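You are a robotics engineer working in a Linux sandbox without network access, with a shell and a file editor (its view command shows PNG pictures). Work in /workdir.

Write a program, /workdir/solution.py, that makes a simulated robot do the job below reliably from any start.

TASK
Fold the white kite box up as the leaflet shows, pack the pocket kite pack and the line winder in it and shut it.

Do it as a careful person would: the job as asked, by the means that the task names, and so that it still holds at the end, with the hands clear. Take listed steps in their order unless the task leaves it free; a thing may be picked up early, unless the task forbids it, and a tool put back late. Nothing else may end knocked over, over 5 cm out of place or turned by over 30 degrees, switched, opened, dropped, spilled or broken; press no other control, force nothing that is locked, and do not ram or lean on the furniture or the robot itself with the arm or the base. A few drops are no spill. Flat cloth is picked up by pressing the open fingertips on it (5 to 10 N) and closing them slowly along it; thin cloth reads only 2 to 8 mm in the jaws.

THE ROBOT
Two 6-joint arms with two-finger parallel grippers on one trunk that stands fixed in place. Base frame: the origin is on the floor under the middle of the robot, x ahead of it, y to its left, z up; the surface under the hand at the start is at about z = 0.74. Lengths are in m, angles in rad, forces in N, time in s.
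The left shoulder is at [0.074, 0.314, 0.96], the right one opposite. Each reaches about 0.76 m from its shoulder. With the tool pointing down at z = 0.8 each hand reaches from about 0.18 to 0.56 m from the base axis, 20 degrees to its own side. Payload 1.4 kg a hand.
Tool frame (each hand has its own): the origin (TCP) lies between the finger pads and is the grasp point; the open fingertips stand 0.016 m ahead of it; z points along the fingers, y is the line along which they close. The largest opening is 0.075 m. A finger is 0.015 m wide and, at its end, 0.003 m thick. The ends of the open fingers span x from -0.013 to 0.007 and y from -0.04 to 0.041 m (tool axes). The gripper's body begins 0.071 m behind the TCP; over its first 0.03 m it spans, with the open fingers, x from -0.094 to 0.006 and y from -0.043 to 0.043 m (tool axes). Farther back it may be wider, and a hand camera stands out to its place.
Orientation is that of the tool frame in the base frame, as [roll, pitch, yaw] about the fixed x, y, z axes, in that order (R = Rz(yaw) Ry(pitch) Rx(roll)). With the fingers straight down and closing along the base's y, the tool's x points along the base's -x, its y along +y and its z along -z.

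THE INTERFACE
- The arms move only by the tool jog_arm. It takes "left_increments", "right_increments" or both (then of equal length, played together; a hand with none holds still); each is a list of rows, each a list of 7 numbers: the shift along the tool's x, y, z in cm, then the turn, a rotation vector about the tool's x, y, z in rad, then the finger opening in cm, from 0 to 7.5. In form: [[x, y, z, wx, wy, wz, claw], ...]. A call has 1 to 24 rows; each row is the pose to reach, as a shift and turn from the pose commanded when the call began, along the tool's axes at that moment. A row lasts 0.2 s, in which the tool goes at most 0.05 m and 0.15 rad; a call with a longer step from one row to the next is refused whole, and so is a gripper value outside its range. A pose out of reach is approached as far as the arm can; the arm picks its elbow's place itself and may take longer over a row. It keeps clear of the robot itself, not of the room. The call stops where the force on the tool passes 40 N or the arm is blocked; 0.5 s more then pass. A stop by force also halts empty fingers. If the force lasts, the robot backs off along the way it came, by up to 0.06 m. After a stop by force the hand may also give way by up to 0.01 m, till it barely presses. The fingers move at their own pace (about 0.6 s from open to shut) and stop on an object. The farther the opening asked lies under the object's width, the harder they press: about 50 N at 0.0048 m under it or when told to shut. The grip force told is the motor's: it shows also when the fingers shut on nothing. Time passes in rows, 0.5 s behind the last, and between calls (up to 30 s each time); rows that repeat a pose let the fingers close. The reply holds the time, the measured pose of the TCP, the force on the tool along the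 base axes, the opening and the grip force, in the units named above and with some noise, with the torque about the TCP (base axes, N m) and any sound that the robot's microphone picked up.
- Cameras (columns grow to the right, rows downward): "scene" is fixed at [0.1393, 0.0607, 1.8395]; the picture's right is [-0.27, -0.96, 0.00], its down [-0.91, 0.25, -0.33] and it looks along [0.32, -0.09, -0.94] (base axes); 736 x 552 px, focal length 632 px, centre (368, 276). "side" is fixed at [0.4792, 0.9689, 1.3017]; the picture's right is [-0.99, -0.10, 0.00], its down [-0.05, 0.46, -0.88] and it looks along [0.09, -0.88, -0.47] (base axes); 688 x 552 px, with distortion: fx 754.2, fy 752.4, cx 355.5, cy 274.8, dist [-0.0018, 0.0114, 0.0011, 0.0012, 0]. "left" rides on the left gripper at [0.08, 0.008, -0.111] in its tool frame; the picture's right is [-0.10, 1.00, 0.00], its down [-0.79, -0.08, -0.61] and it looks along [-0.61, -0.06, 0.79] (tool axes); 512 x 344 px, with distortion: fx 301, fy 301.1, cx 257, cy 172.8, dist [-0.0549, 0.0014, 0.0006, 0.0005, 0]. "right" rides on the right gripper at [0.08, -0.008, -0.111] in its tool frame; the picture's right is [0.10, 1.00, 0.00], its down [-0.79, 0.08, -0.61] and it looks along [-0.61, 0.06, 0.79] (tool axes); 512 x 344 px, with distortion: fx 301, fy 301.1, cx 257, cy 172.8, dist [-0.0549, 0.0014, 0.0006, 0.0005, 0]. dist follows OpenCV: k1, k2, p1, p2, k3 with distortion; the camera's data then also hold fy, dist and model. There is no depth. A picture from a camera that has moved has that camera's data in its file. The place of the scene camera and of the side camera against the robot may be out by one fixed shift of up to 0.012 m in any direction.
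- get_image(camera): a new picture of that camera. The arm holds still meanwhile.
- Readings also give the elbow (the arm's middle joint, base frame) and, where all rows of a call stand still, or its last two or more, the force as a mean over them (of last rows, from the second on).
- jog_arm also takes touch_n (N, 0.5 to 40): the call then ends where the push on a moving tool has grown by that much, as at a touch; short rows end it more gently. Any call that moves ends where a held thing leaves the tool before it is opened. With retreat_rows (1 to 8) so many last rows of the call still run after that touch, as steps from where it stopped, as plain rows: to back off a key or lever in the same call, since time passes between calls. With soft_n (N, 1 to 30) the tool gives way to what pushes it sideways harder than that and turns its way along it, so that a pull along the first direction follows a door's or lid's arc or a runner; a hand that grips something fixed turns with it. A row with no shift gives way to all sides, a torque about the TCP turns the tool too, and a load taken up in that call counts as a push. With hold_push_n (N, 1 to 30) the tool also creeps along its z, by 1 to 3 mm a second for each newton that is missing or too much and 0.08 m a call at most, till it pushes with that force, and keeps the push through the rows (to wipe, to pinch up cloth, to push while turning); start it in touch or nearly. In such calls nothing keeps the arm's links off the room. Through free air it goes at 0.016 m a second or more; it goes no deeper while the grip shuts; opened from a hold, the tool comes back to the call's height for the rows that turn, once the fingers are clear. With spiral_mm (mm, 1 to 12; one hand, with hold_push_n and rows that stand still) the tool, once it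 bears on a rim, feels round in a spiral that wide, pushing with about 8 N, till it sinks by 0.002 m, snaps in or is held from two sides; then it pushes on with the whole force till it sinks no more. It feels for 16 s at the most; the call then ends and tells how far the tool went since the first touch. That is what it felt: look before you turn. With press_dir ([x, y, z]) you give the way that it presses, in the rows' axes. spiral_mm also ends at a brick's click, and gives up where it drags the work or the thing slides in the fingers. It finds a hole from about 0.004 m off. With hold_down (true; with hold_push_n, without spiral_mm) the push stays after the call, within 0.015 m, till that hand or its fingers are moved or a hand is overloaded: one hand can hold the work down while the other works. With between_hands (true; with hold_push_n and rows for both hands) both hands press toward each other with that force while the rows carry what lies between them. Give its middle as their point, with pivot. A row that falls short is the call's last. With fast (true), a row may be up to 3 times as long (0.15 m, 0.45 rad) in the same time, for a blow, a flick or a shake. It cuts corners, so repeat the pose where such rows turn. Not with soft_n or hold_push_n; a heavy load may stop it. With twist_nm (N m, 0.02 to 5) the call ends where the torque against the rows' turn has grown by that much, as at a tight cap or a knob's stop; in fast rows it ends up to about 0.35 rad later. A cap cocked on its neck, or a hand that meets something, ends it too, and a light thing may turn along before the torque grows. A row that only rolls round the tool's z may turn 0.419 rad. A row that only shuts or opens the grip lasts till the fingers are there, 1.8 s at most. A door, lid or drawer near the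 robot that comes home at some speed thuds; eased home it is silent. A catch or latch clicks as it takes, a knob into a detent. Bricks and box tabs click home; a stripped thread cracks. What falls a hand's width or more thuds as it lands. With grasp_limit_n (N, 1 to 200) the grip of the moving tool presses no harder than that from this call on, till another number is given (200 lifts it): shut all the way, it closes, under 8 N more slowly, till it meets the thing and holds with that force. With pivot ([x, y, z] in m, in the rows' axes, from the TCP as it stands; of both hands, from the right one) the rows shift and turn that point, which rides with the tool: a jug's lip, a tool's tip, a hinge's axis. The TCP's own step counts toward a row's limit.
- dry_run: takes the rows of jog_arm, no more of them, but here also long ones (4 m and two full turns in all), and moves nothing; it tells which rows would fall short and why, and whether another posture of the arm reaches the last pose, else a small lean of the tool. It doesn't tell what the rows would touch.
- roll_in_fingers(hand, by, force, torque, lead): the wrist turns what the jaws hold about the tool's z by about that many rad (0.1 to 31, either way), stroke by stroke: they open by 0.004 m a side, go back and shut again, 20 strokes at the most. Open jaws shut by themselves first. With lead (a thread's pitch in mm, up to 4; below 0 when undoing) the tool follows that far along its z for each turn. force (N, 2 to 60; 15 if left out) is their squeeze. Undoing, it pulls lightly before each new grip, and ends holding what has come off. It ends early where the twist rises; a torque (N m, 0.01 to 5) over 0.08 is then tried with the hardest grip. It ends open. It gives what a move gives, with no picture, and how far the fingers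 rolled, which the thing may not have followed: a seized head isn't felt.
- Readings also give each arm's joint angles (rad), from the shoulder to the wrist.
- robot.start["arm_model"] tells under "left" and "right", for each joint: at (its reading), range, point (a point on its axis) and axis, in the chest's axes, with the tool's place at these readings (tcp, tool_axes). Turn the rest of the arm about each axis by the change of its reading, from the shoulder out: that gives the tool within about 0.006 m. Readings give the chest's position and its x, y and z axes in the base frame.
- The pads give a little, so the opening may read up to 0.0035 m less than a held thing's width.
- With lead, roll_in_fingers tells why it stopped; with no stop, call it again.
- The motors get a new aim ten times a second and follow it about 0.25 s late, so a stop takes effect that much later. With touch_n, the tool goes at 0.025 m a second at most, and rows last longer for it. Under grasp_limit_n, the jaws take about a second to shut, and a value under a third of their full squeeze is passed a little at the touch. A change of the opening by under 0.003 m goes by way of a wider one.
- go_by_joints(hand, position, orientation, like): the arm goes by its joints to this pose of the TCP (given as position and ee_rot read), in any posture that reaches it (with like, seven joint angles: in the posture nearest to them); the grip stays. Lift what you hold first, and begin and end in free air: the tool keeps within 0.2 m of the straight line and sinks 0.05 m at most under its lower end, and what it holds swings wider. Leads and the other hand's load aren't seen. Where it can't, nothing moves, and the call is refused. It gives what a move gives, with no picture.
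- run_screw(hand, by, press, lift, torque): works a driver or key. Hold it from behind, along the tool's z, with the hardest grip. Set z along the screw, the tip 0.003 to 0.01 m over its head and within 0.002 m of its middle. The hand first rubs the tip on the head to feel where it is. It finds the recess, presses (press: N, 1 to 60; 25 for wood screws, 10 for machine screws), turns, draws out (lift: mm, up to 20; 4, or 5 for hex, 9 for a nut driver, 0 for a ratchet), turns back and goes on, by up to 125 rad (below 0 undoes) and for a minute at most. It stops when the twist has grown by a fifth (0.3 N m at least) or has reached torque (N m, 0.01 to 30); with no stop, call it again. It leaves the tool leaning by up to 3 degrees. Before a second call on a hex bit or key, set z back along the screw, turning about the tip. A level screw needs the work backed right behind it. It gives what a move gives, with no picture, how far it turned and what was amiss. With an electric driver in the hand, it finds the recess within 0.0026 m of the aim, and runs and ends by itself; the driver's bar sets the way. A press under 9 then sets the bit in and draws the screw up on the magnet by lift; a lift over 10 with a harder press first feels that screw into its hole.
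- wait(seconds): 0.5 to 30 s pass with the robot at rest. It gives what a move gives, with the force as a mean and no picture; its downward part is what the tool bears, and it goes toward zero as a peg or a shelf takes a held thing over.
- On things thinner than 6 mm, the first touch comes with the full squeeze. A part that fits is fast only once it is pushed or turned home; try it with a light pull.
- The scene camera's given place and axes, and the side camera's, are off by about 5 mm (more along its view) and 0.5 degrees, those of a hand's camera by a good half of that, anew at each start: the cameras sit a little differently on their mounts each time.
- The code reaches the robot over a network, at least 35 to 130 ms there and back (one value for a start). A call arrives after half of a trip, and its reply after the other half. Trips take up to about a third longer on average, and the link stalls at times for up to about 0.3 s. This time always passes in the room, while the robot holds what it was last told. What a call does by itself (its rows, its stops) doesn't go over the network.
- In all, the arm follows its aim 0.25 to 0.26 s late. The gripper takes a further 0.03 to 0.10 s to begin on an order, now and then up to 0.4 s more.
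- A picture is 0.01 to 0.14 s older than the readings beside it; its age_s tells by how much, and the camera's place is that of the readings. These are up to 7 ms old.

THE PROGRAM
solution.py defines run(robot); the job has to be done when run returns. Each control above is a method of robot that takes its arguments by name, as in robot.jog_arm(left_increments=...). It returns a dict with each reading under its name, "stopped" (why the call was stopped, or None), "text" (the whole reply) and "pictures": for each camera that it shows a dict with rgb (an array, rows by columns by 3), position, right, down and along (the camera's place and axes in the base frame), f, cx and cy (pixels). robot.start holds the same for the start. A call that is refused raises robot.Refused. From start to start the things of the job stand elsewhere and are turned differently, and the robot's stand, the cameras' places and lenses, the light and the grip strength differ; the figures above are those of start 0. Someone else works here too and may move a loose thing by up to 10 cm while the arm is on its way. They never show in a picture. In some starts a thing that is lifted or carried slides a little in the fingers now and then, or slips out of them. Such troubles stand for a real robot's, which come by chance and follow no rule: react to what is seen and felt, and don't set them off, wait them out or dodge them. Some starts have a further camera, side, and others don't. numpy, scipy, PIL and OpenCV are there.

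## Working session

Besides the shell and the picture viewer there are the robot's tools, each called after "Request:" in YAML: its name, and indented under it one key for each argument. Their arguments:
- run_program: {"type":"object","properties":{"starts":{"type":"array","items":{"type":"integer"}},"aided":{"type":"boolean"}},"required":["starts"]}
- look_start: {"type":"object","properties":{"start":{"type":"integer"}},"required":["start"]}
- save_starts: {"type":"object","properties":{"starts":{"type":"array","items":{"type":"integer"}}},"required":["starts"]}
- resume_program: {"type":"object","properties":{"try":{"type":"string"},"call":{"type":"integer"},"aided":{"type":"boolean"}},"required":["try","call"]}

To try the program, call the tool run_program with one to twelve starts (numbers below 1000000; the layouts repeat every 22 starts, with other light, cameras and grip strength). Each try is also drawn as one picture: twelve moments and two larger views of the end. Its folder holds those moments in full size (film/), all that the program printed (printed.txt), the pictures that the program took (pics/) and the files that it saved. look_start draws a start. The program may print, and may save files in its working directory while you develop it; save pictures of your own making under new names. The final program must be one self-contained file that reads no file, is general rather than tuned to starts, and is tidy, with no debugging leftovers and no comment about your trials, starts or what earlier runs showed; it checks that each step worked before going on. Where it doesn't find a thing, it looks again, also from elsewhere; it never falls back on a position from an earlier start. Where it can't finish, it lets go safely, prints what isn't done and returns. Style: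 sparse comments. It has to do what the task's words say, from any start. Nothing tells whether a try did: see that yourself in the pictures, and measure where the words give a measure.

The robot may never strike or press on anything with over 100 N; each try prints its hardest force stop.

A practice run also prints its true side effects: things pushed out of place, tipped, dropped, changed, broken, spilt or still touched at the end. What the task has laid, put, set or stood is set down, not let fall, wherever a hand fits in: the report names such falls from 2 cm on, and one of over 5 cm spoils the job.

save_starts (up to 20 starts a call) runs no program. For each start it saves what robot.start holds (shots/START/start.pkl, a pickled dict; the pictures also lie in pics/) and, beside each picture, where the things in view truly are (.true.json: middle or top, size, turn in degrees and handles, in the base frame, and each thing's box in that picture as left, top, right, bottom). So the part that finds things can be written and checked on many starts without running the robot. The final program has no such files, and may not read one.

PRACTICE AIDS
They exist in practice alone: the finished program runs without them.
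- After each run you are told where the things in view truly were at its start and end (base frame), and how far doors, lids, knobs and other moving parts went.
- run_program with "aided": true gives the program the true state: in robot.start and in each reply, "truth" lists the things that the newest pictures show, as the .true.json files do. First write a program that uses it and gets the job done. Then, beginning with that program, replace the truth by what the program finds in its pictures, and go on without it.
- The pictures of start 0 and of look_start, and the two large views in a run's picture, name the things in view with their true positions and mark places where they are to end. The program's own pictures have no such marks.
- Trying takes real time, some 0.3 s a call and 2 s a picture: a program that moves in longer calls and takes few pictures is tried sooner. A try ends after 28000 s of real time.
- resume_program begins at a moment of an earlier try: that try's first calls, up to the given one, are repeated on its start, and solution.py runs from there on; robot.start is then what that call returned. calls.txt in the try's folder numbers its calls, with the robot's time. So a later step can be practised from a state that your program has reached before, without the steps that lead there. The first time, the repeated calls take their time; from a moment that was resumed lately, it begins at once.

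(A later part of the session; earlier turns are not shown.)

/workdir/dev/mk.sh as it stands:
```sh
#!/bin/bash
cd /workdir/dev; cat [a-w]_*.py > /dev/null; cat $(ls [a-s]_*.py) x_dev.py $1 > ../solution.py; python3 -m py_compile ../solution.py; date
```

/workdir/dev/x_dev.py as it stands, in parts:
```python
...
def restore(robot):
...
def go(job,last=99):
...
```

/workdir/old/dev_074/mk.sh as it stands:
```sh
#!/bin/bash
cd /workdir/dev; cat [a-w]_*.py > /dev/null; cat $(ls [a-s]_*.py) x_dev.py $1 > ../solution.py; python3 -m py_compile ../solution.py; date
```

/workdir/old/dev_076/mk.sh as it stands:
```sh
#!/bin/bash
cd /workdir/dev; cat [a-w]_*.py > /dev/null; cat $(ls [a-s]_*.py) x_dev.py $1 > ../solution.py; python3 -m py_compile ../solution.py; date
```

```bash
cd /workdir && cat dev/f_sight.py dev/i_pack.py
```

```text
class Camera:
    """Where a camera is said to be (on its tool or in the room), and how far it truly is from there."""

    def __init__(self, data, arm):
        self.arm, self.error = arm, np.zeros(6)
        self.given = View(data).T if arm is None else inverse(arm.reading) @ View(data).T
        self.spread = np.repeat((0.5, 8) if arm is None else (0.3, 3.5), 3)

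    @property
    def mount(self):
        return shifted(self.given, self.error)


class Watcher(Pilot):
    """Calibrates arms and cameras on the flat blank and keeps track of the box and the things."""

    def __init__(self, robot):
        super().__init__(robot)
        self.cameras = {name: Camera(data, self.arms.get(name)) for name, data in robot.start["pictures"].items()
                        if name in ("scene", *HANDS)}
        self.sightings, self.places, self.views = [], [], []
        self.seen, self.latched = {}, set()

    def shoot(self, name):
        camera, view = self.cameras[name], View(self.robot.get_image(camera=name)["pictures"][name])
        if camera.arm is None:
            view.joints, view.T = None, camera.mount
        else:
            view.joints = camera.arm.bent(camera.arm.kin.solve(view.T @ inverse(camera.given))[0])
            view.T = camera.arm.tool_at(view.joints) @ camera.mount
        for arm in self.arms.values():
            for hull in gripper_hulls(arm.width):
                view.hide(apply(arm.pose @ inverse(TIP), hull), 6)
            if arm is not camera.arm:
                for *middle, radius in arm_balls(arm, arm.pose, arm.width)[18:]:
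                    view.hide(middle + 1.1 * radius * BALL)
        return view

    def clear_view(self, *arms):
        for arm in arms or self.arms.values():
            self.travel(arm, pose(frame(-EZ, -EX), (230, 560 * arm.side, TABLE + 230)), 0)

    def facing(self, arm, target, azimuth, elevation, roll, distance, above=12.0):
        """Hand pose from which the hand's camera sees the target over the fingers."""
        R = leaning(azimuth, elevation) @ turn(EZ, roll)
        return pose(R @ turn(EX, -above), target - distance * R[:, 2]) @ inverse(self.cameras[arm.hand].mount) @ TIP

    def spread_poses(self, arm, count):
        """Poses that show the blank and differ widely in their joint angles, in a handy order."""
        target = apply(self.box.T, (0, 50, 0))
        poses = [self.facing(arm, target, *c) for c in product(range(0, 360, 30), (48, 65, 85), range(0, 360, 40), (250, 330))]
        poses = [T for T in poses if arm.margin(T) > 0.2 and room_clearance(arm_balls(arm, T, 0)) > 55]
        joints = np.array([arm.joints_for(T) for T in poses])
        scaled = (joints - joints.mean(0)) / joints.std(0)
        chosen = [np.linalg.norm(scaled, axis=1).argmax()]
        while len(chosen) < count:
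            chosen.append(np.linalg.norm(scaled[:, None] - scaled[chosen], axis=2).min(1).argmax())
        now = arm.joints
        while chosen:
            nearest = min(chosen, key=lambda i: np.abs(joints[i] - now).max())
            chosen.remove(nearest)
            now = joints[nearest]
            yield poses[nearest]

    def sight(self, name):
        """Notes where a camera is as seen from the flat blank."""
        view = self.shoot(name)
        certainty = aim_camera(view, self.box)
        if certainty is not None:
            noise = np.diag(np.repeat((0.01, 0.1) if view.joints is None else (0.07, 0.35), 3) ** 2)
            weight = np.linalg.cholesky(np.linalg.inv(np.linalg.inv(certainty) + noise)).T
            self.sightings.append((name, view.joints, len(self.places) - 1, inverse(self.box.T) @ view.T, weight))
        return certainty is not None

    def calibrate(self, count):
        """Looks at the blank from many poses, then solves for the joints' and the cameras' errors."""
        for _ in range(3):
            kept = len(self.sightings)
            self.places.append(self.box.T)
            self.sight("scene")
            for arm in self.arms.values():
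                home = arm.aim.T
                for T in self.spread_poses(arm, count):
                    self.travel(arm, T, 0)
                    self.sight(arm.hand)
                self.travel(arm, home)
            self.find_box()
            if np.linalg.norm(self.box.T[:3, 3] - self.places[-1][:3, 3]) < 4:
                return self.solve()
            del self.sightings[kept:]
        raise Trouble("the flat box does not lie still")

    def solve(self):
        arms, cameras = list(self.arms.values()), list(self.cameras.values())
        spread = np.concatenate([(0.15, 0.15, 2.5, 6, 6, 1.5), np.full(12, 2.5)] + [c.spread for c in cameras]
                                + [(3, 30, 30)] * len(self.places))
        middle = pose(None, (0, 0, 919))

        def take(x):
            trunk, *parts = x[:18 + 6 * len(cameras)].reshape(-1, 6)
            for arm, part in zip(arms, parts):
                arm.offsets, arm.trunk = np.radians(part), shifted(middle, trunk) @ inverse(middle) @ TRUNK
            for camera, part in zip(cameras, parts[2:]):
                camera.error = part.copy()
            return [shifted(T, np.r_[0, 0, d, 0]) for T, d in zip(self.places, x[18 + 6 * len(cameras):].reshape(-1, 3))]

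        def misses(x):
            places, out = take(x), [x / spread]
            for name, q, place, seen, weight in self.sightings:
                camera = self.cameras[name]
                E = inverse(places[place] @ seen) @ (camera.mount if q is None else camera.arm.tool_at(q) @ camera.mount)
                out.append(weight @ np.r_[np.degrees(log_rot(E[:3, :3])), E[:3, 3]])
            return np.concatenate(out)

        self.result = least_squares(misses, np.zeros(len(spread)), loss="soft_l1", f_scale=2, x_scale=spread, ftol=1e-4)
        self.box.T = take(self.result.x)[-1]
        for arm in arms:
            arm.aim = Step(arm.pose, arm.aim.opening)

    def look(self, ranges={}, busy=()):
        """Brings the box up to date; hands that are not busy draw back to look at it."""
        free = [arm for arm in self.arms.values() if arm not in busy]
        self.park(*free)
        self.views = [self.shoot("scene")] + [self.shoot(arm.hand) for arm in free]
        self.follow(self.views, ranges)

    def follow(self, views, ranges):
        """Starts from what the last stroke should have done; failing that, from what was before, and farther afield."""
        homes, before, best = [view.T for view in views], Box(self.box.T, self.seen), (None, -1)
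        for guess, span in product((self.box, before), ((24, 8), (120, 45), (220, 45))):
            for view, home in zip(views, homes):
                view.T = home
            best = max(best, track(views, guess, ranges, self.latched, *span), key=lambda found: found[1])
            if best[1] > 0.6:
                break
        if best[1] < 0.3:
            raise Trouble("the box is not seen where it should be")
        self.box, self.share = best
        self.seen = self.box.angles

    def find_box(self):
        for _ in range(3):
            view = self.shoot("scene")
            box = find_blank(view)
            if box:
                self.box = fit([view], box, {"turn": 5, "shift": 20}, (0.01, 0.1), (8, 5, 3))[0]
                return
            self.clear_view()
        raise Trouble("the flat box is not found")

    def find(self, name):
        """Looks for a thing on the table: from above with the arms out of the way, then with the hands' cameras."""
        def views():
            yield self.shoot("scene")
            self.clear_view()
            yield self.shoot("scene")
            for arm, y in product(sorted(self.arms.values(), key=lambda arm: arm.side * (1 if name == WINDER else -1)), (560, 280)):
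                self.travel(arm, pose(frame(-EZ, -EX), (230, y * arm.side, TABLE + 230)), 0)
                yield self.shoot(arm.hand)

        for view in views():
            score, T = find_thing(view, name, vec(500, 0, TABLE + SIZES[name][2]), (240, 720), 4, range(0, 360, 8))
            if score > 0.5:
                self.things[name] = self.pin(view, name, T)[1]
                return view
        raise Trouble(f"the {name} is not found")

    def pin(self, view, name, T, size=12, on_card=False):
        """Refines the pose of a thing that is about at T."""
        yaws = heading(T[:3, 0]) + np.arange(-12, 12.1, 1.5)
        return find_thing(view, name, T[:3, 3], (size, size), 1.5, yaws, on_card)


REAR, FRONT = 32.0, 38.0


class Packer(Folder):
    """Packs the things, folds the lid's flaps and shuts the box."""

    def __init__(self, robot):
        super().__init__(robot)
        self.carried, self.held, self.pushed = None, {}, {}

    def nearer(self, T):
        return self.arms["left" if T[1, 3] > 0 else "right"]

    def handy(self, place, clear):
        """Whether a thing there is in easy reach and, if asked, out of the way of the folding."""
        reach = np.hypot(place[0] - 60, abs(place[1]) - 300)
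        return reach < 480 and place[0] > 320 and abs(place[1]) > clear

    def set_aside(self, name, clear):
        """Slides a thing to a free and handy part of the table."""
        for _ in range(4):
            view = self.find(name)
            top, arm = self.things[name][:3, 3], self.nearer(self.things[name])
            if self.handy(top, clear):
                return
            self.clear_view(arm)
            wood = 0
            for view in (view, self.shoot(arm.hand)):
                (seen,), grid = view.from_above([np.maximum(-view.card, 0) * (1 - view.red)], vec(450, 0, TABLE), (250, 720), 10)
                wood = np.maximum(wood, seen)
            wood[np.linalg.norm(grid - top, axis=2) < 85] = 1
            room = cv2.distanceTransform((wood > 0.6).astype(np.uint8), cv2.DIST_L2, 3) * 10
            spots = [(np.linalg.norm(p - top) - 2 * min(r, 85), *p[:2]) for p, r in zip(grid.reshape(-1, 3), room.ravel())
                     if r > 55 and p[1] * top[1] > 0 and p[0] > 370 and self.handy(p + 30 * EX, clear + 25)]
            if not spots:
                return
            goal = vec(*min(spots)[1:], top[2])
            corner = vec(np.clip(top[0], goal[0] - 20, goal[0] + 60), *goal[1:])
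            del self.things[name]
            points = np.vstack([np.linspace(top, corner, 5), np.linspace(corner, goal, 3)[1:]])
            self.drag({arm: [self.pointing(arm, p) for p in points]}, 6)
            self.clear_view()
        self.find(name)

    def take(self, arm, name):
        """Picks a thing up across its width; tells whether it is in the hand."""
        _, width, height = SIZES[name]

        def hand(T, flip):
            return pose(frame(-EZ, flip * T[:3, 0]), (*T[:2, 3], TABLE + height - 12))

        T = self.things[name]
        flip = self.best_flip(arm, lambda flip: [Step(hand(T, flip))])
        self.travel(arm, hand(T, flip) @ pose(None, (30, 0, -100)), 74)
        score, T = self.pin(self.shoot(arm.hand), name, T, 24)
        if score < 0.45:
            return False
        grasp = hand(T, flip)
        self.move({arm: [Step(raised(grasp, 45)), Step(raised(grasp, 18))]})
        self.move({arm: [Step(grasp)]}, 40)
        self.move({arm: [Step(grasp, 0)]}, rest=6, grasp_limit_n=40)
        if not width - 12 < arm.width < width + 4:
            self.let_go(arm, 74)
            return False
        del self.things[name]
        self.carried, self.held = inverse(arm.pose) @ T, {arm: grasp}
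        self.move({arm: [Step(raised(grasp, 20)), Step(raised(grasp, 95))]})
        return True

    def put(self, arm, name, v, lean):
        """Sets the held thing down in the box, at v from its middle."""
        _, width, height = SIZES[name]

        def hand(v, rise, lean):
            rise += height - 9 + width / 2 * abs(sind(lean))
            return placed(self.box.T, (0, v, rise), tilted(90 + lean, -arm.side)).T

        way = [hand(v / 4, 85, max(lean, 8)), hand(v / 2, 42, (lean + max(lean, 4)) / 2), hand(v, 20, lean), hand(v, 0, lean)]
        self.travel(arm, way[0], speed=120)
        self.held = {}
        if arm.width < width - 14:
            return
        view = self.shoot(arm.hand)
        view.T = hand(0, 0, 0) @ inverse(arm.pose) @ view.T
        score, T = self.pin(view, name, hand(0, 0, 0) @ self.carried, 30, True)
        slid = apply(inverse(hand(0, 0, 0)), T[:3, 3])[0] if score > 0.35 else 0
        self.probe(f"slid {slid:.0f} score {score:.2f}")
        way = [T @ pose(None, (-slid, 0, 0)) for T in way]
        self.move({arm: [Step(T) for T in way[:3]]}, 60)
        self.move({arm: [Step(way[3]), Step(way[3], None, -2 * EZ)]}, 25)
        self.move({arm: [Step(way[3], arm.width + 9)]}, rest=4)
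        self.move({arm: [Step(T) for T in way[2::-1]]}, 70)

    def in_box(self, name):
        """Where the last look shows the thing in the box, in the box's frame; None if it does not."""
        middle = apply(self.box.T, (0, 0, 3 + SIZES[name][2]))
        score, T = max((find_thing(view, name, middle, (45, 45), 3, range(0, 360, 6), True) for view in self.views), key=lambda found: found[0])
        self.probe(f"slid in box {name[-4:]} {score:.2f} {apply(inverse(self.box.T), T[:3, 3]).round()} {wrap(heading(T[:3, 0]) - heading(self.box.T[:3, 0])):.0f}")
        return inverse(self.box.T) @ T if score > 0.4 else None

    def on_tuck(self, arm, along, lean, lid, fold, torque=0.0, pull=0.0):
        side, C = -arm.side, self.box.bent({"lid": lid}).crease("tuck", -along * arm.side)
        step = placed(C, 25 * ray(fold), tilted(fold, side, lean * side), 0, -pull * EZ)
        step.wrench[3:] += C[:3, 0] * (torque + 0.025 * pull * cosd(fold))
        return step

    def hold_tuck(self, arm, along=34.0, leans=(52, 60), later=()):
        """Pinches the tuck flap with a lean of the hand that also suits the later angles of lid and flap."""
        def steps(lean):
            now = self.on_tuck(arm, along, lean, self.box.angle("lid"), self.box.angle("tuck"))
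            return arm, [now, Step(backed(now.T, 48))] + [self.on_tuck(arm, along, lean, *row) for row in later]

        lean, = self.pick(steps, leans, enough=0.15)
        self.grip(arm, steps(lean)[1][0].T, 40, 48, 55)
        return lean

    def fold_tuck(self, arm, end=123.0):
        """Turns the pinched tuck flap over; the lid leans back so that the hand can follow."""
        lid, tuck, free = self.box.angle("lid"), self.box.angle("tuck"), 0.68 * (end - 17)
        over = np.array([(lid, tuck, 0, 0), (min(lid, 10), max(tuck, 20), 0.3, 2.5), (0, 50, 0.25, 2.5),
                         (-25, 92, 0.18, 4), (-46, end, 0.2, 3.5)])
        back = np.array([over[-1], (-35, free, 0, 0), (11, free - 10, 0, -2.5), (-2, free - 5, 0, 0)])
        lean = self.hold_tuck(arm, 0, (34, 40, 28, 46), back)
        self.hold_rim(self.other(arm))
        for way, pause in ((over, 4), (back, 0.5)):
            for a, b in zip(way, way[1:]):
                self.move({arm: [self.on_tuck(arm, 0, lean, *row) for row in np.linspace(a, b, 6)[1:]]}, 60, rest=2)
            self.probe("fold")
            self.note(self.robot.wait(seconds=pause))
        self.let_go(arm, 34, 55)
        self.unhold(self.other(arm))

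    def push_round(self, arm, name, along, radius, end, hand, need, held=None):
        """Pushes a panel round its crease with the shut fingers, a little at a time, as hard as it takes.
        hand and need give the hand's turn and the force at an angle; the other hand may have pinched the lid at held."""
        mate, angle, extra, C = self.other(arm), self.box.angle(name), 0.0, self.box.crease(name, along)

        def crease():
            return C if held is None else mate.pose @ inverse(held) @ C

        def thickness(angle):
            return HALF + np.abs(ray(angle + 90) @ hand(angle)) @ vec(7.5, 3, 0)

        def step(angle, gap=0.0, push=0.0):
            point = radius * ray(angle) - (gap + thickness(angle)) * ray(angle + 90)
            return placed(crease(), point, hand(angle), 0, push * ray(angle + 86))

        def play(steps, speed):
            paths = {arm: steps}
            if held is not None:
                back = [-0.9 * s.wrench[:3] for s in steps]
                paths[mate] = [Step(held, 0, f, np.cross(s.T[:3, 3] - held[:3, 3], f) / 1300) for s, f in zip(steps, back)]
            self.move(paths, speed, rest=1)

        near = step(angle, 15).T
        self.travel(arm, max(raised(near, 30), backed(near, 40), key=arm.margin), 0)
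        play([step(angle, 10)], 70)
        for _ in range(12):
            goal = min(angle + min(22, 1400 / radius), end)
            play([step(a, 0, need(a) + extra) for a in ((angle + goal) / 2, goal)], 50)
            tip = apply(inverse(crease()), arm.pose[:3, 3])[1:]
            angle = goal + wrap(heading(tip) - goal) + np.degrees(thickness(goal) / np.linalg.norm(tip))
            extra = np.clip(extra + np.clip(0.003 * radius * (goal - angle), -2, 1.0), -1, 105 / radius)
            self.probe(f"goal {goal:.0f} got {angle:.0f} r {np.linalg.norm(tip):.0f} extra {extra:.1f}")
            if angle > end - 3:
                break
        self.note(self.robot.wait(seconds=3))
        free = 0.68 * (angle - 17) - min(14, 500 / radius)
        play([step(a) for a in np.linspace(angle, free, 6)] + [Step(backed(step(free, 4).T, 55))], 80)
        self.pushed[name] = max(angle, self.pushed.get(name, 0))

    def fold_wing(self, arm, end=151.0):
        side = -arm.side
        self.push_round(arm, ("wing", side), 166, 35, end, lambda a: tilted(np.interp(a, (0, 60, 150), (-7, 15, 50)), side, -30 * side),
                        lambda a: np.interp(a, (0, 35, 70, 150), (2, 4.5, 3, 3.8)), self.other(arm).aim.T)

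    def lower_lid(self, arm, end=74.0):
        side = -arm.side
        self.push_round(arm, "lid", 36 * side, 92, end,
                        lambda a: tilted(np.interp(a, (0, 68), (-13, 8)), side, np.interp(a, (0, 50), (64, 25)) * side),
                        lambda a: np.interp(a, (-20, 15, 70), (1.5, 3, 2)))

    def hold_rim(self, arm):
        side = -arm.side
        self.hold(arm, placed(self.box.T, (90.5 * side, -22, 65), leaning(90 - 90 * side, 58)).T, 15)

    def on_lid(self, arm, angle, elevation, opening, gap=0.0, press=0.0, push=0.0):
        """The rear finger on the lid, near the tuck flap's crease; push is the front finger's force."""
        side, ahead, lean = -arm.side, ray(angle + 90), np.interp(angle, (48, 76), (33, 18))
        point = (LID - REAR) * ray(angle) - (gap + HALF) * ahead + 6 * sind(lean) * ray(elevation)
        force = press * ahead + push * ray(angle + 200)
        return placed(self.box.crease("lid"), point, tilted(elevation, side, lean * side), opening, force, -side * opening / 2)

    def squeezed(self, arm):
        """The tuck flap's angle between the jaws, from where the fingertips' corners are."""
        def slope(points):
            return max(heading(p) % 360 + np.degrees(HALF / np.linalg.norm(p)) for p in points)

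        hand = inverse(self.box.crease("lid")) @ arm.pose
        rear, front = (apply(hand, cuboid((-6, 6), (s * arm.side * arm.width / 2,), (0,)))[:, 1:] for s in (1, -1))
        lid = slope(rear)
        return slope(front - LID * ray(lid)[1:]) - lid

    def tuck_in(self, arm, fold=108.0):
        """The jaws squeeze lid and tuck flap together over their crease and lower them till the flap is behind the
        front wall. A flap that is squeezed too far loses the spring that keeps the lid shut."""
        def run(*rows, speed=40):
            self.move({arm: [self.on_lid(arm, *row) for row in rows]}, speed, rest=2, grasp_limit_n=40)

        def astride(angle, fold, slack=0.0):
            span = REAR * ray(0) + FRONT * ray(fold)
            opening = np.linalg.norm(span) + 3.5 + slack
            return angle, max(angle - 90 + heading(span[1:]), -14), opening, slack / 2, (angle - first) / 15, max(fold - free, 0) / 16

        first, free = self.box.angle("lid"), self.box.angle("tuck")
        low = min(first + 8, 46)
        self.travel(arm, raised(self.on_lid(arm, *astride(first, free, 12)).T, 38), 75)
        run(astride(first, free, 12), speed=70)
        run(astride(first, free, 4), *(astride(low, f) for f in np.linspace(free + 12, fold, 4)))
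        aim = fold
        for angle in (52, 58, 65, 72):
            found = self.squeezed(arm)
            self.probe(f"tuck {found:.0f}")
            if abs(found - fold) > 5:
                aim += np.clip(fold - found, -9, 9)
            run(astride(angle, aim))
        self.probe(f"tuck {self.squeezed(arm):.0f}")
        run(*np.linspace(astride(72, aim), (78, 8, 52, 0, 2, 0), 4)[1:], (82, 4, 58, 0, 2.2), (86, 0, 64, 0, 2.5), speed=30)

    def press_lid(self, arm, seconds):
        if self.box.angle("lid") > 68:
            self.travel(arm, self.on_lid(arm, 78, 0, 64, 25).T, 64)
            self.move({arm: [self.on_lid(arm, 78, 0, 64, 2)]}, 50)
        self.move({arm: [self.on_lid(arm, 88, 0, 64, press=2.5), self.on_lid(arm, 92, 0, 64, press=8)]}, 25)
        self.probe("pressed")
        self.note(self.robot.wait(seconds=seconds))
        self.move({arm: [self.on_lid(arm, angle, 0, 64) for angle in (90, 80)]}, 12)
        self.unhold(arm, 55)
```

```bash
cd /workdir && ls runs | tail -14 && grep -n "" runs/076_start40/log.txt | sed -n '20,70p' | cut -c1-220 && ls runs/076_start40 && head -3 runs/076_start40/calls.txt | cut -c1-300
```

```text
074_start37
075_start36
076_start22
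076_start27
076_start30
076_start38
076_start39
076_start40
076_start41
076_start42
076_start43
076_start46
076_start47
076_start56
20:  TRACKFAIL lid
21:208 raise_back [432, 103] 163 e[-4, -1]-1 front=86 back=82(-8) lid=11(-9) F86 B74 q0.76
22:  TRACKFAIL lid back
23:222 raise_back [421, 140] 141 e[-4, 0]-0 fe+=-10 fe-=-10 F86 B82 q0.83
24:== state3 at call 222: raise the back wall (cpu 22)
25:234 bring_to [408, 44] -129 e[-4, 0]-0  F85 B79 q0.80
26:246 bring_to [403, -1] -90 e[-4, 1]-0  F84 B77 q0.80
27:== state4 at call 246: turn the box (cpu 24)
28:264 fold_ears [403, -1] -90 e[-4, 1]-0 fe+=87(+2) be+=87(+2) F80 B73 q0.80
29:282 fold_ears [403, -1] -90 e[-4, 0]-0 fe-=87(+2) be-=87 F81 B73 q0.74
30:== state5 at call 282: fold the ears in (cpu 27)
31:303 stand_walls [403, -1] -90 e[-4, 1]-0  F88 B82 q0.74
32:== state6 at call 303: stand the long walls up (cpu 28)
33:320 fold_side [403, -3] -90 e[-5, 0]+0 i+=14(-4) F87 B81 q0.74
34:  NOTE 338 latch:1368 stopped in row 2 (right hand): the held thing left the tool; the commanded pose is now the measured one
35:  NOTE 353 latch:1370 stopped in row 4 (right hand): the held thing left the tool; the commanded pose is now the measured one
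36:  NOTE 372 latch:1370 stopped in row 4 (right hand): the held thing left the tool; the commanded pose is now the measured one
37:  NOTE 391 latch:1370 stopped in row 5 (right hand): the held thing left the tool; the commanded pose is now the measured one
38:    396 gap w 9.2 clicks 0 z 19
39:407 fold_side [407, -7] -88 e[-4, 2]-1 o+=52(-2) t+=43(+11) i+=67(-8) w-=-2 F86 B80 q0.67
40:  TRACKFAIL i+ t+
41:  NOTE 421 latch:1368 stopped in row 1 (right hand): the force on the tool passed its limit at 40 N (the readings are from after the
42:    479 gap w 8.1 clicks 0 z 6
43:490 fold_side [437, 73] -94 e[-5, 1]-0 lid=9 t+=26(+15) i+=67(-3) F86 B82 q0.68
44:  TRACKFAIL t+
45:502 bring_to [405, -1] -90 e[-4, 2]+0 be+=82 o+=41(-4) t+=26(+13) i+=67(-3) F86 B80 q0.69
46:  TRACKFAIL t+
47:    576 gap w 8.5 clicks 0 z 11
48:585 fold_side [433, 80] -93 e[-4, 1]-1 t+=11(+19) i+=72(-12) fe-=84 F86 B80 q0.71
49:  TRACKFAIL i+ t+
50:597 bring_to [404, -1] -90 e[-5, 0]-0 fe+=85 be+=86 t+=11(+18) i+=72(-14) F85 B78 q0.69
51:  TRACKFAIL i+ t+
52:    665 gap w 7.6 clicks 0 z 11
53:674 fold_side [427, 74] -102 e[-4, 0]-1 front=84 t+=11(+21) i+=72(-16) F84 B81 q0.69
54:  TRACKFAIL i+ t+
55:TROUBLE 674 Trouble('a side wall does not click home') ['<lambda>:1887', 'fold_side:1787', 'attempts:1685']
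56:683 carry_out [427, 74] -102 e[-3, 0]-1 t+=11(+21) i+=72(-16) F84 B82 q0.70
57:  TRACKFAIL i+ t+
58:695 bring_to [405, 1] -89 e[-5, 0]-1 fe+=87 be+=83 t+=11(+20) i+=72(-16) F83 B80 q0.73
59:  TRACKFAIL i+ t+
60:    769 gap w 8.0 clicks 0 z 9
61:778 fold_side [415, 82] -95 e[-4, 0]-1 t+=11(+17) i+=72(-14) F83 B79 q0.69
62:  TRACKFAIL i+ t+
63:790 bring_to [405, 1] -90 e[-4, 0]-0 t+=11(+18) i+=72(-14) F82 B79 q0.74
64:  TRACKFAIL i+ t+
65:  NOTE 824 latch:1370 stopped in row 5 (right hand): the held thing left the tool; the commanded pose is now the measured one
66:  NOTE 835 latch:1372 stopped in row 5 (right hand): the held thing left the tool; the commanded pose is now the measured one
67:  NOTE 841 latch:1370 stopped in row 3 (right hand): the held thing left the tool; the commanded pose is now the measured one
68:  NOTE 854 latch:1370 stopped in row 4 (right hand): the held thing left the tool; the commanded pose is now the measured one
69:    868 gap w 8.3 clicks 0 z 16
70:TROUBLE 879 Trouble('the box is not seen where it should be') ['<lambda>:1887', 'fold_side:1806', 'look:1021', 'follow:1964', 'follow:1033']
calls.txt
film
film.png
log.txt
looks.pkl
pics
printed.txt
solution.py
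start.pkl
state1.pkl
state2.pkl
state3.pkl
state4.pkl
state5.pkl
state6.pkl
1 0.8 s go_by_joints
2 4.0 s jog_arm
3 4.8 s go_by_joints
```

```bash
cd /workdir && grep -h "gap w" runs/07[3-6]_*/log.txt | awk '{print $4,$6,$8}' | sort | uniq -c | sort -k2 -n | head -70; cat dev/rep.sh dev/roll.sh dev/sheet.py
```

```text
      1 7.6 0 11
      1 8.0 0 11
      1 8.0 0 9
      1 8.1 0 6
      1 8.3 0 11
      1 8.3 0 16
      1 8.4 0 12
      1 8.5 0 11
      1 8.5 0 12
      1 8.8 2 22
      1 8.9 2 22
      1 9.0 0 17
      1 9.0 2 20
      1 9.1 2 23
      1 9.2 0 19
      1 9.2 2 16
      1 9.2 2 19
      1 9.2 2 20
      1 9.2 2 22
      1 9.2 2 23
      1 9.3 2 22
      1 9.4 2 17
      1 9.4 2 22
      2 9.4 2 16
      2 9.4 2 21
      3 9.4 2 18
      1 9.5 2 16
      1 9.5 2 17
      2 9.5 2 19
      2 9.5 2 21
      2 9.5 2 22
      3 9.5 2 20
      2 9.6 2 16
      1 9.7 2 15
      1 9.7 2 20
      2 9.8 2 20
      1 9.9 2 9
      2 9.9 2 12
      3 9.9 2 13
      1 10.0 2 12
      1 10.1 2 21
      1 10.2 2 14
      1 10.2 2 16
      1 11.1 2 13
      1 11.2 2 11
      1 11.2 2 23
      1 11.2 2 25
      1 11.4 2 12
      1 11.8 2 12
#!/bin/bash
# short report of a run: retries and troubles only
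for d in /workdir/runs/$1_start*; do echo "=== ${d##*_start}: $(awk '/^== state/{printf "%s ",$5+0}' $d/log.txt)"; grep -E "TROUBLE|FAILED|^END|NOTE|TRACKFAIL|^out of" $d/log.txt | grep -vE "held thing left|heard: click|^  NOTE [0-9]+ [a-z_]+:[0-9]+ [lr][0-9]+( [lr][0-9]+)?$|TRACKFAIL( w[+-])+$" | cut -c1-${2:-130} | head -${3:-8}; done
#!/bin/bash
# usage: roll.sh RUN START from to
sed -n "/state$3/,/state$4/p" /workdir/runs/$1_start$2/log.txt | sed -E 's/ roll_sid:[0-9]+//; s/ q0\./ q./; s/\. /,/g; s/\.\]/]/g; s/ +/ /g; s/, /,/g; s/\[ /[/g; s/ \]/]/g; s/the commanded pose.*//; s/\(the readings.*//' | cut -c1-${5:-150}
import sys,glob,cv2,numpy as np,os
# usage: sheet.py RUN pattern [cols] [width] [crop l t r b]
run=sys.argv[1]
if run=='last': run=sorted(glob.glob('/workdir/runs/*'),key=lambda p:int(os.path.basename(p).split('_')[0]))[-1]
else: run=sorted(glob.glob('/workdir/runs/'+(run if '_' in run else run.zfill(3)+'_*')))[0]
fs=[]
for pat in sys.argv[2].split(','): fs+=glob.glob(f'{run}/pics/{pat}.png')
fs=sorted(set(fs),key=lambda f:int(os.path.basename(f).split('_')[0]))
cols=int(sys.argv[3]) if len(sys.argv)>3 else 3
W=int(sys.argv[4]) if len(sys.argv)>4 else 512
crop=list(map(int,sys.argv[5:9]))
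ims=[]
for f in fs:
    im=cv2.imread(f)
    if crop and ('scene' in f or 'side' in f): im=im[crop[1]:crop[3],crop[0]:crop[2]]
    im=cv2.resize(im,(W,int(W*im.shape[0]/im.shape[1])),interpolation=cv2.INTER_AREA if W<im.shape[1] else cv2.INTER_CUBIC)
    cv2.putText(im,os.path.basename(f)[:-4],(4,16),0,.55,(0,0,255),2); ims.append(im)
H=max(i.shape[0] for i in ims)
ims=[np.pad(i,((0,H-i.shape[0]),(0,0),(0,0))) for i in ims]
while len(ims)%cols: ims.append(ims[0]*0)
cv2.imwrite('/workdir/v/a.png',np.vstack([np.hstack(ims[i:i+cols]) for i in range(0,len(ims),cols)]))
print(run,len(fs))
```

```bash
cd /workdir && ls runs/076_start40/pics | awk 'NR>50 && NR<100' | tr '\n' ' '; grep -n "get_image" runs/076_start40/calls.txt | awk -F'[: ]' '{printf "%s ",$2}' | cut -c1-600; echo; sed -n 300,345p runs/076_start40/calls.txt | tr '\n' ';'; grep -l "clicks 0" runs/07[3-6]_*/log.txt; cat dev/b_model.py
```

```text
099_left.json 099_left.png 102_left.json 102_left.png 104_left.json 104_left.png 106_left.json 106_left.png 111_left.json 111_left.png 114_left.json 114_left.png 116_left.json 116_left.png 118_left.json 118_left.png 120_left.json 120_left.png 124_right.json 124_right.png 126_right.json 126_right.png 129_right.json 129_right.png 131_right.json 131_right.png 133_right.json 133_right.png 138_right.json 138_right.png 140_right.json 140_right.png 142_right.json 142_right.png 144_right.json 144_right.png 147_scene.json 147_scene.png 164_scene.json 164_scene.png 165_left.json 165_left.png 166_right.json 166_right.png 178_scene.json 178_scene.png 179_left.json 179_left.png 180_right.json 5 6 9 11 15 17 19 24 26 28 32 34 36 37 38 45 52 59 66 73 76 79 81 83 85 89 91 93 95 97 100 102 104 106 108 112 114 116 118 120 135 136 137 148 149 150 167 168 177 178 179 192 193 194 206 207 208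 220 221 222 232 233 234 244 245 246 262 263 264 280 281 282 301 302 303 318 319 320 405 406 407 488 489 490 500 501 502 583 584 585 595 596 597 672 673 674 675 676 681 682 683 693 694 695 776 777 778 788 789 790 877 878 879 880 881 884 885 

300 681.3 s jog_arm;301 681.4 s get_image;302 681.5 s get_image;303 681.5 s get_image;304 685.8 s jog_arm;305 686.7 s jog_arm;306 689.1 s jog_arm;307 691.1 s jog_arm;308 693.4 s jog_arm;309 694.4 s jog_arm;310 695.8 s jog_arm;311 697.7 s jog_arm;312 700.2 s jog_arm;313 703.8 s wait;314 704.8 s jog_arm;315 706.4 s jog_arm;316 707.1 s jog_arm;317 711.2 s jog_arm;318 711.2 s get_image;319 711.3 s get_image;320 711.4 s get_image;321 717.0 s jog_arm;322 718.1 s jog_arm;323 720.3 s jog_arm;324 724.5 s jog_arm;325 726.9 s jog_arm;326 728.7 s jog_arm;327 730.3 s jog_arm;328 733.1 s jog_arm;329 734.8 s jog_arm;330 736.0 s jog_arm;331 737.6 s jog_arm;332 740.4 s jog_arm;333 742.0 s jog_arm;334 744.3 s jog_arm;335 745.5 s jog_arm;336 748.2 s jog_arm;337 749.2 s jog_arm;338 750.7 s jog_arm;339 753.2 s jog_arm;340 754.0 s jog_arm;341 756.3 s jog_arm;342 758.5 s jog_arm;343 759.4 s jog_arm;344 761.0 s jog_arm;345 763.2 s jog_arm;runs/074_start34/log.txt
runs/076_start40/log.txt


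HALF = 1.5
TABLE = 740.0
LID = 109.6


def mirrored(half):
    return half + [(-u, v) for u, v in reversed(half)]


def make_panels():
    """name: (parent, point on the crease, crease axis, outline in the flat blank)."""
    notch = [(7.8, -107.5), (11, -115.3)]
    corner = [(76, 225), (76, 254), (74, 263), (69, 271), (62, 275.3), (55, 276.5)]
    panels = {
        "base": (None, None, None, mirrored([(93.3, -56.5), (93.3, 56.5)])),
        "front": ("base", (0, -56.5), -EX, mirrored([(2, -104.4)] + notch + [(90, -115.3), (90, -56.5)])),
        "back": ("base", (0, 56.5), EX, mirrored([(90, 56.5), (90, 115.4)])),
        "lid": ("back", (0, 115.4), EX, mirrored([(82, 115.4), (82, 225)])),
        "tuck": ("lid", (0, 225), EX, mirrored(corner)),
    }
    ear = [(90, 59.5), (138, 59.5), (141.7, 63), (141.7, 97), (116.5, 111), (90, 113.6)]
    wing = [(82, 117.2), (90, 119), (103, 127.5), (115, 141), (131.3, 165), (131.3, 200), (82, 217)]
    for s in (1, -1):
        for name, parent, u, outline in (
                ("front ear", "front", 90, [(u, -v) for u, v in ear]),
                ("back ear", "back", 90, ear),
                ("wing", "lid", 82, wing),
                ("outer", "base", 93.3, [(93.3, -57.7), (152.3, -57.7), (152.3, 57.7), (93.3, 57.7)]),
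                ("top", ("outer", s), 152.3, [(152.3, -54.3), (159.1, -54.3), (159.1, 54.3), (152.3, 54.3)]),
                ("inner", ("top", s), 159.1, [(159.1, -54), (215.5, -50.5), (215.5, 50.5), (159.1, 54)])):
            panels[name, s] = (parent, (s * u, 0), -s * EY, [(s * a, b) for a, b in outline])
    return panels


PANELS = make_panels()
NAMES = list(PANELS)
OUTLINES = [np.array(PANELS[n][3], float) for n in NAMES]
SLOTS = [np.array([(s * u, t * v) for u, v in ((84, 18), (88.3, 18), (88.3, 41), (84, 41))])
         for s in (1, -1) for t in (1, -1)]


def panel_poses(angles):
    """Pose of each panel's mid-plane in the box frame; points keep their flat (u, v, 0)."""
    out = {"base": pose(None, (0, 0, HALF))}
    for name in NAMES[1:]:
        parent, point, axis, _ = PANELS[name]
        angle = angles.get(name, 0.0)
        out[name] = out[parent] @ about(vec(*point, 0), axis, angle) if angle else out[parent]
    return out


def inside(outline, points):
    a, b = outline, np.roll(outline, -1, 0)
    x, y = points[:, :1], points[:, 1:2]
    dy = np.where(a[:, 1] == b[:, 1], 1e-9, b[:, 1] - a[:, 1])
    cross = ((a[:, 1] > y) != (b[:, 1] > y)) & (x < a[:, 0] + (y - a[:, 1]) * (b[:, 0] - a[:, 0]) / dy)
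    return cross.sum(1) % 2 == 1


def make_rim(spacing=4.5):
    """Points along every panel's border: panel, place, outward normal, panel across a crease."""
    rows = []
    for i, outline in list(enumerate(OUTLINES)) + [(0, slot) for slot in SLOTS]:
        hole = outline is not OUTLINES[i]
        for a, b in zip(outline, np.roll(outline, -1, 0)):
            count = int(np.linalg.norm(b - a) / spacing)
            normal = unit([b[1] - a[1], a[0] - b[0]])
            if inside(outline, np.array([(a + b) / 2 + 0.2 * normal]))[0] != hole:
                normal = -normal
            for k in range(count):
                p = a + (b - a) * (k + 0.5) / count
                across = [j for j, o in enumerate(OUTLINES) if j != i and inside(o, np.array([p + 0.3 * normal]))[0]]
                rows.append((i, *p, *normal, across[0] if across else -1, hole))
    rows = np.array(rows)
    flat = np.zeros((len(rows), 1))
    return (rows[:, 0].astype(int), np.hstack([rows[:, 1:3], flat]), np.hstack([rows[:, 3:5], flat]),
            rows[:, 5].astype(int), rows[:, 6] > 0)


RIM_PANEL, RIM_POINT, RIM_NORMAL, RIM_ACROSS, RIM_SLOT = make_rim()


def carried(name):
    """The panel and all that hang on it."""
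    return [name] + [n for child in NAMES if PANELS[child][0] == name for n in carried(child)]


RIM_MOVED = {name: np.isin(RIM_PANEL, [NAMES.index(n) for n in carried(name)]) for name in NAMES}


def first_hit(poses, origin, points):
    """Where each ray from origin through points first meets the card (1 = at the point)."""
    reach = np.full(len(points), np.inf)
    for T, outline in zip(poses, OUTLINES):
        o, d = (origin - T[:3, 3]) @ T[:3, :3], (points - origin) @ T[:3, :3]
        t = -o[2] / np.where(np.abs(d[:, 2]) < 1e-6, 1e-6, d[:, 2])
        at = o[:2] + t[:, None] * d[:, :2]
        near = np.flatnonzero((t > 0) & (t < reach) & (at > outline.min(0)).all(1) & (at < outline.max(0)).all(1))
        if len(outline) > 4:
            near = near[inside(outline, at[near])]
        reach[near] = t[near]
    return reach


class Box:
    """Pose of the box and the angles of its creases."""

    def __init__(self, T, angles=None):
        self.T, self.angles = T, dict(angles or {})

    def poses(self):
        return [self.T @ T for T in panel_poses(self.angles).values()]

    def angle(self, name):
        return self.angles.get(name, 0.0)

    def bent(self, changes):
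        return Box(self.T, {**self.angles, **changes})

    def crease(self, name, along=0.0):
        """Frame on a crease: x along it, y outward in the parent's plane, z the parent's inner side."""
        parent, point, axis, _ = PANELS[name]
        return self.T @ panel_poses(self.angles)[parent] @ pose(frame(EZ, axis), vec(*point, 0) + along * np.abs(axis))

    def corners(self):
        return np.vstack([apply(T, np.c_[o, np.zeros(len(o))]) for T, o in zip(self.poses(), OUTLINES)])

    def distance(self, points):
        best = np.full(len(points), np.inf)
        for T, outline in zip(self.poses(), OUTLINES):
            p = apply(inverse(T), points)
            edge = np.roll(outline, -1, 0) - outline
            d = p[:, None, :2] - outline
            d -= edge * np.clip((d * edge).sum(2) / (edge * edge).sum(1), 0, 1)[..., None]
            aside = np.where(inside(outline, p), 0, (d * d).sum(2).min(1))
            best = np.minimum(best, np.sqrt(aside + p[:, 2] ** 2) - HALF)
        return best


def cuboid(xs, ys, zs):
    return np.array([(x, y, z) for x in xs for y in ys for z in zs], float)


def gripper_hulls(width):
    """Convex parts of the gripper in the tool frame."""
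    tip, knee = cuboid((-7, 8), (0, 3), (15,)), cuboid((-30, 9), (0, 7.5), (-20,))
    bulge, root = cuboid((-58, 9), (0, 24), (-57,)), cuboid((-94, 9), (0, 24), (-76,))
    hulls = [cuboid((-94, 7), (-45, 45), (-70, -100))]
    for s in (1, -1):
        for part in ((tip, knee), (knee, bulge), (bulge, root)):
            hulls.append((np.vstack(part) + vec(0, width / 2, 0)) * vec(1, s, 1))
    return hulls
```

```bash
cd /workdir && ls runs/076_start40/pics/*.png | sed 's/.*\///' | awk -F_ '$1>300 && $1<520' | tr '\n' ' '; sed -n '/state6/,/state8/p' runs/074_start34/log.txt | cut -c1-200 | head -30; cat runs/076_start40/printed.txt | head -20
```

```text
301_left.png 302_right.png 319_scene.png 320_left.png 321_right.png 341_scene.png 342_left.png 343_right.png 358_scene.png 359_left.png 360_right.png 448_scene.png 449_left.png 450_right.png == state6 at call 391: stand the long walls up (cpu 43)
408 fold_side [401, -6] -88 e[-2, 5]-1 i+=14(-2) F86 B80 q0.80
    412 miss 5.5 0.013 right roll_side
    480 gap w 8.4 clicks 0 z 12
489 fold_side [402, -1] -87 e[-2, 4]-1 fe+=89(+2) t+=0(+52) i+=23(+37) F86 B80 q0.77
  TRACKFAIL t+ i+
  NOTE 504 roll_side:1351 stopped in row 3 (right hand): the held thing left the tool; the commanded pose is now the measured one
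  NOTE 510 latch:1368 stopped in row 5 (right hand): the held thing left the tool; the commanded pose is now the measured one
  NOTE 513 latch:1370 stopped in row 5 (right hand): the held thing left the tool; the commanded pose is now the measured one
  NOTE 517 latch:1370 stopped in row 3 (right hand): the held thing left the tool; the commanded pose is now the measured one
  NOTE 519 latch:1372 stopped in row 5 (right hand): the held thing left the tool; the commanded pose is now the measured one
  NOTE 522 latch:1370 stopped in row 5 (right hand): the held thing left the tool; the commanded pose is now the measured one
  NOTE 527 latch:1372 stopped in row 5 (right hand): the held thing left the tool; the commanded pose is now the measured one
  NOTE 536 latch:1370 stopped in row 2 (right hand): the held thing left the tool; the commanded pose is now the measured one
  NOTE 540 latch:1370 stopped in row 5 (right hand): the held thing left the tool; the commanded pose is now the measured one
  NOTE 544 latch:1370 stopped in row 4 (right hand): the held thing left the tool; the commanded pose is now the measured one
  NOTE 548 latch:1370 stopped in row 3 (right hand): the held thing left the tool; the commanded pose is now the measured one
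  NOTE 549 latch:1370 stopped in row 3 (right hand): the held thing left the tool; the commanded pose is now the measured one
  NOTE 559 latch:1370 stopped in row 2 (right hand): the held thing left the tool; the commanded pose is now the measured one
  NOTE 563 latch:1370 stopped in row 3 (right hand): the held thing left the tool; the commanded pose is now the measured one
  NOTE 568 latch:1372 stopped in row 8 (right hand): the held thing left the tool; the commanded pose is now the measured one
  NOTE 571 latch:1370 stopped in row 5 (right hand): the held thing left the tool; the commanded pose is now the measured one
    579 gap w 9.0 clicks 0 z 17
590 fold_side [407, 0] -87 e[-3, 4]-1 o+=52(-3) t+=34(+23) i+=79(-18) F88 B79 q0.66
  TRACKFAIL t+ i+
    664 gap w 8.0 clicks 0 z 11
673 fold_side [434, 81] -92 e[-1, 3]-0 front=87 t+=13(+23) i+=79(-19) be-=87 F87 B79 q0.71
  TRACKFAIL t+ i+
685 bring_to [404, -2] -89 e[-2, 2]-0 fe+=85 be+=84 o+=41(-2) t+=13(+21) i+=79(-18) F86 B77 q0.75
  TRACKFAIL t+ i+
```

```bash
cd /workdir && cat > dev/e2.py <<'E'
def run(robot):
    OPT.update(cap=490, probe=('rolled',), film=('roll_side','latch','squeeze'), cams=('any',), tries=1)
    go(restore(robot),6)
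E
dev/mk.sh e2.py; ls runs/076_start40/pics | grep -c side; python3 dev/sheet.py 076_start40 '341_*,342_*,343_*,358_*,359_*,360_*' 3 520
```

```text
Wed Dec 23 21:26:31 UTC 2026
8
/workdir/runs/076_start40 6
```

View /workdir/v/a.png

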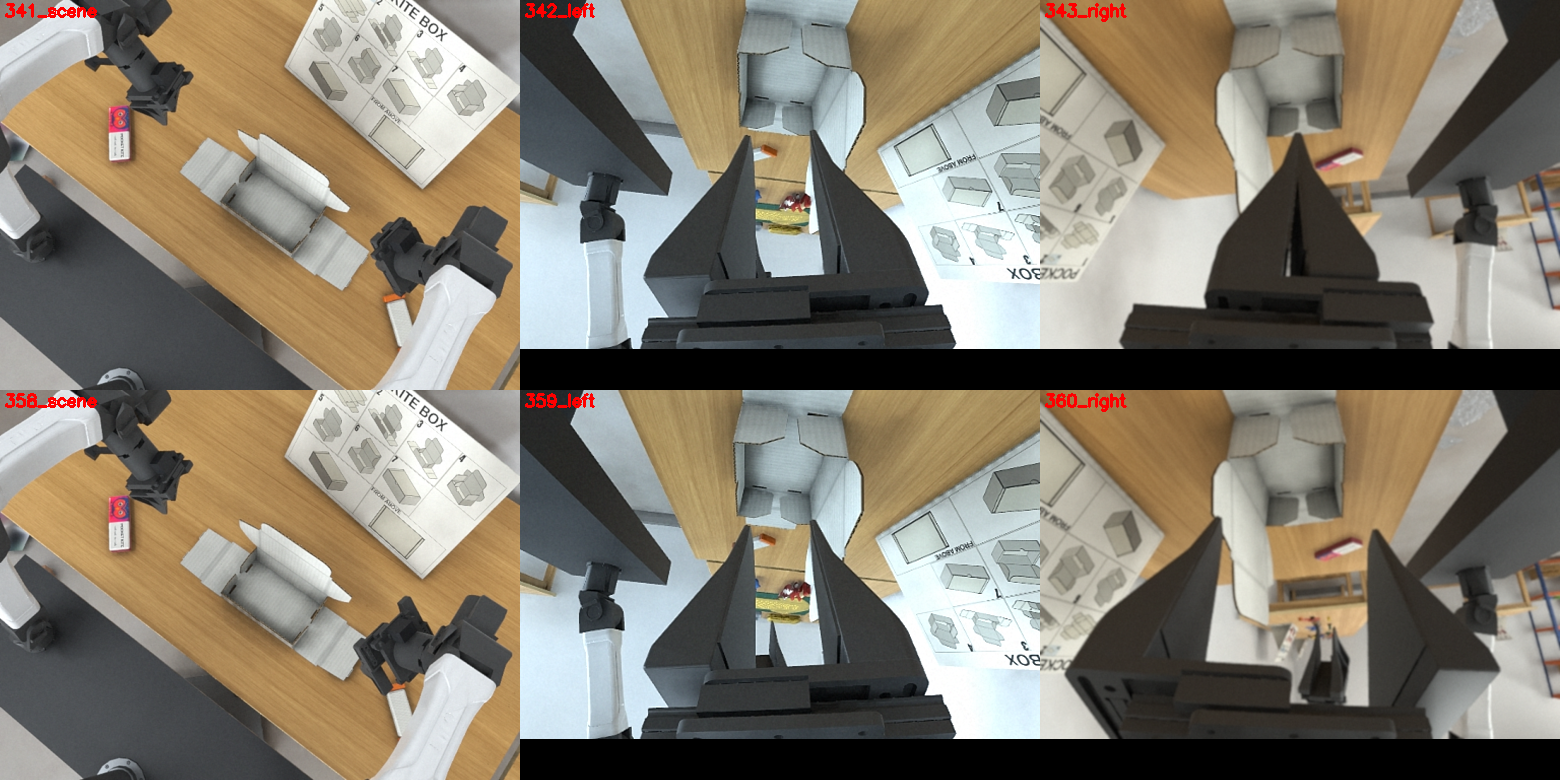

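Request:
resume_program:
  try: "076_start40"
  call: 303
  aided: true

```text
start 40: the program ran to its end; ended at 892 s after 190 calls; force stops 0; side effects: gift box left back ear is still touched; gift box right side is still touched; gift box right inner is still touched; gift box lid is still touched; picture: runs/077_start40/film.png
truly, at the start (base frame, m): white kite box middle [0.372, 0.039, 0.741], turned -79.0 degrees; pocket kite pack middle [0.34, 0.377, 0.749], turned -138.0 degrees; white kite box inside top [0.376, 0.04, 0.743], turned -79.0 degrees; line winder middle [0.372, -0.349, 0.748], turned 50.0 degrees; white kite box left front ear middle [0.267, 0.136, 0.741], turned to -0.0 degrees (shut 90.0, open 0.0); white kite box left wall top middle [0.343, 0.192, 0.741], turned to 0.0 degrees (shut 90.0, open 0.0); white kite box left outer wall middle [0.349, 0.16, 0.741], turned to -0.0 degrees (shut 90.0, open 0.0); white kite box left inner wall middle [0.337, 0.224, 0.741], turned to 0.0 degrees (shut 90.0, open 0.0); white kite box right front ear middle [0.31, -0.089, 0.741], turned to -0.0 degrees (shut 90.0, open 0.0); white kite box left back ear middle [0.434, 0.168, 0.741], turned to 0.0 degrees (shut 90.0, open 0.0); white kite box front wall middle [0.288, 0.023, 0.741], turned to 0.0 degrees (shut 90.0, open 0.0); white kite box right outer wall middle [0.394, -0.082, 0.741], turned to -0.0 degrees (shut 90.0, open 0.0); white kite box right wall top middle [0.401, -0.114, 0.741], turned to 0.0 degrees (shut 90.0, open 0.0); white kite box right inner wall middle [0.407, -0.146, 0.741], turned to 0.0 degrees (shut 90.0, open 0.0); white kite box back wall middle [0.456, 0.055, 0.741], turned to -0.0 degrees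 (shut 90.0, open 0.0); white kite box left lid wing middle [0.521, 0.173, 0.741], turned to 0.0 degrees (shut 90.0, open 0.0)
truly, at the end (base frame, m): white kite box middle [0.412, -0.01, 0.742], turned -88.0 degrees; pocket kite pack middle [0.34, 0.377, 0.749], turned -138.0 degrees; white kite box inside top [0.416, -0.01, 0.744], turned -88.0 degrees; line winder middle [0.372, -0.349, 0.748], turned 50.0 degrees; white kite box right front ear middle [0.382, -0.1, 0.772], turned to 89.9 degrees (shut 90.0, open 0.0); white kite box left back ear middle [0.441, 0.082, 0.771], turned to 88.7 degrees (shut 90.0, open 0.0); white kite box right outer wall middle [0.414, -0.103, 0.773], turned to 90.4 degrees (shut 90.0, open 0.0); white kite box right inner wall middle [0.414, -0.096, 0.776], turned to 120.5 degrees (shut 90.0, open 0.0); white kite box left front ear middle [0.377, 0.081, 0.77], turned to 86.4 degrees (shut 90.0, open 0.0); white kite box right wall top middle [0.414, -0.099, 0.804], turned to 59.0 degrees (shut 90.0, open 0.0); white kite box left outer wall middle [0.408, 0.113, 0.742], turned to 0.8 degrees (shut 90.0, open 0.0); white kite box right back ear middle [0.447, -0.098, 0.772], turned to 89.9 degrees (shut 90.0, open 0.0); white kite box left wall top middle [0.407, 0.146, 0.742], turned to 0.0 degrees (shut 90.0, open 0.0); white kite box left lid wing middle [0.465, 0.096, 0.857], turned to -1.5 degrees (shut 90.0, open 0.0); white kite box front wall middle [0.355, -0.011, 0.772], turned to 88.8 degrees (shut 90.0, open 0.0); white kite box back wall middle [0.469, -0.008, 0.772], turned to 88.1 degrees (shut 90.0, open 0.0)
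truly, parts that move: white kite box left front ear turns from 90 (shut) to 0 (open) degrees: -0 at the start, -30 to 150.4 on the way, 86.4 at the end; white kite box left wall top turns from 90 (shut) to 0 (open) degrees: 0 at the start, -0.1 to 0 on the way, 0 at the end; white kite box left outer wall turns from 90 (shut) to 0 (open) degrees: -0 at the start, -0.1 to 2.8 on the way, 0.8 at the end; white kite box left inner wall turns from 90 (shut) to 0 (open) degrees: 0 at the start, 0 to 0.2 on the way, 0 at the end; white kite box right front ear turns from 90 (shut) to 0 (open) degrees: -0 at the start, -30 to 150.3 on the way, 89.9 at the end; white kite box left back ear turns from 90 (shut) to 0 (open) degrees: 0 at the start, -5.7 to 150.5 on the way, 88.7 at the end; white kite box front wall turns from 90 (shut) to 0 (open) degrees: 0 at the start, 0 to 149.2 on the way, 88.8 at the end; white kite box right outer wall turns from 90 (shut) to 0 (open) degrees: -0 at the start, -0.2 to 90.5 on the way, 90.4 at the end
```

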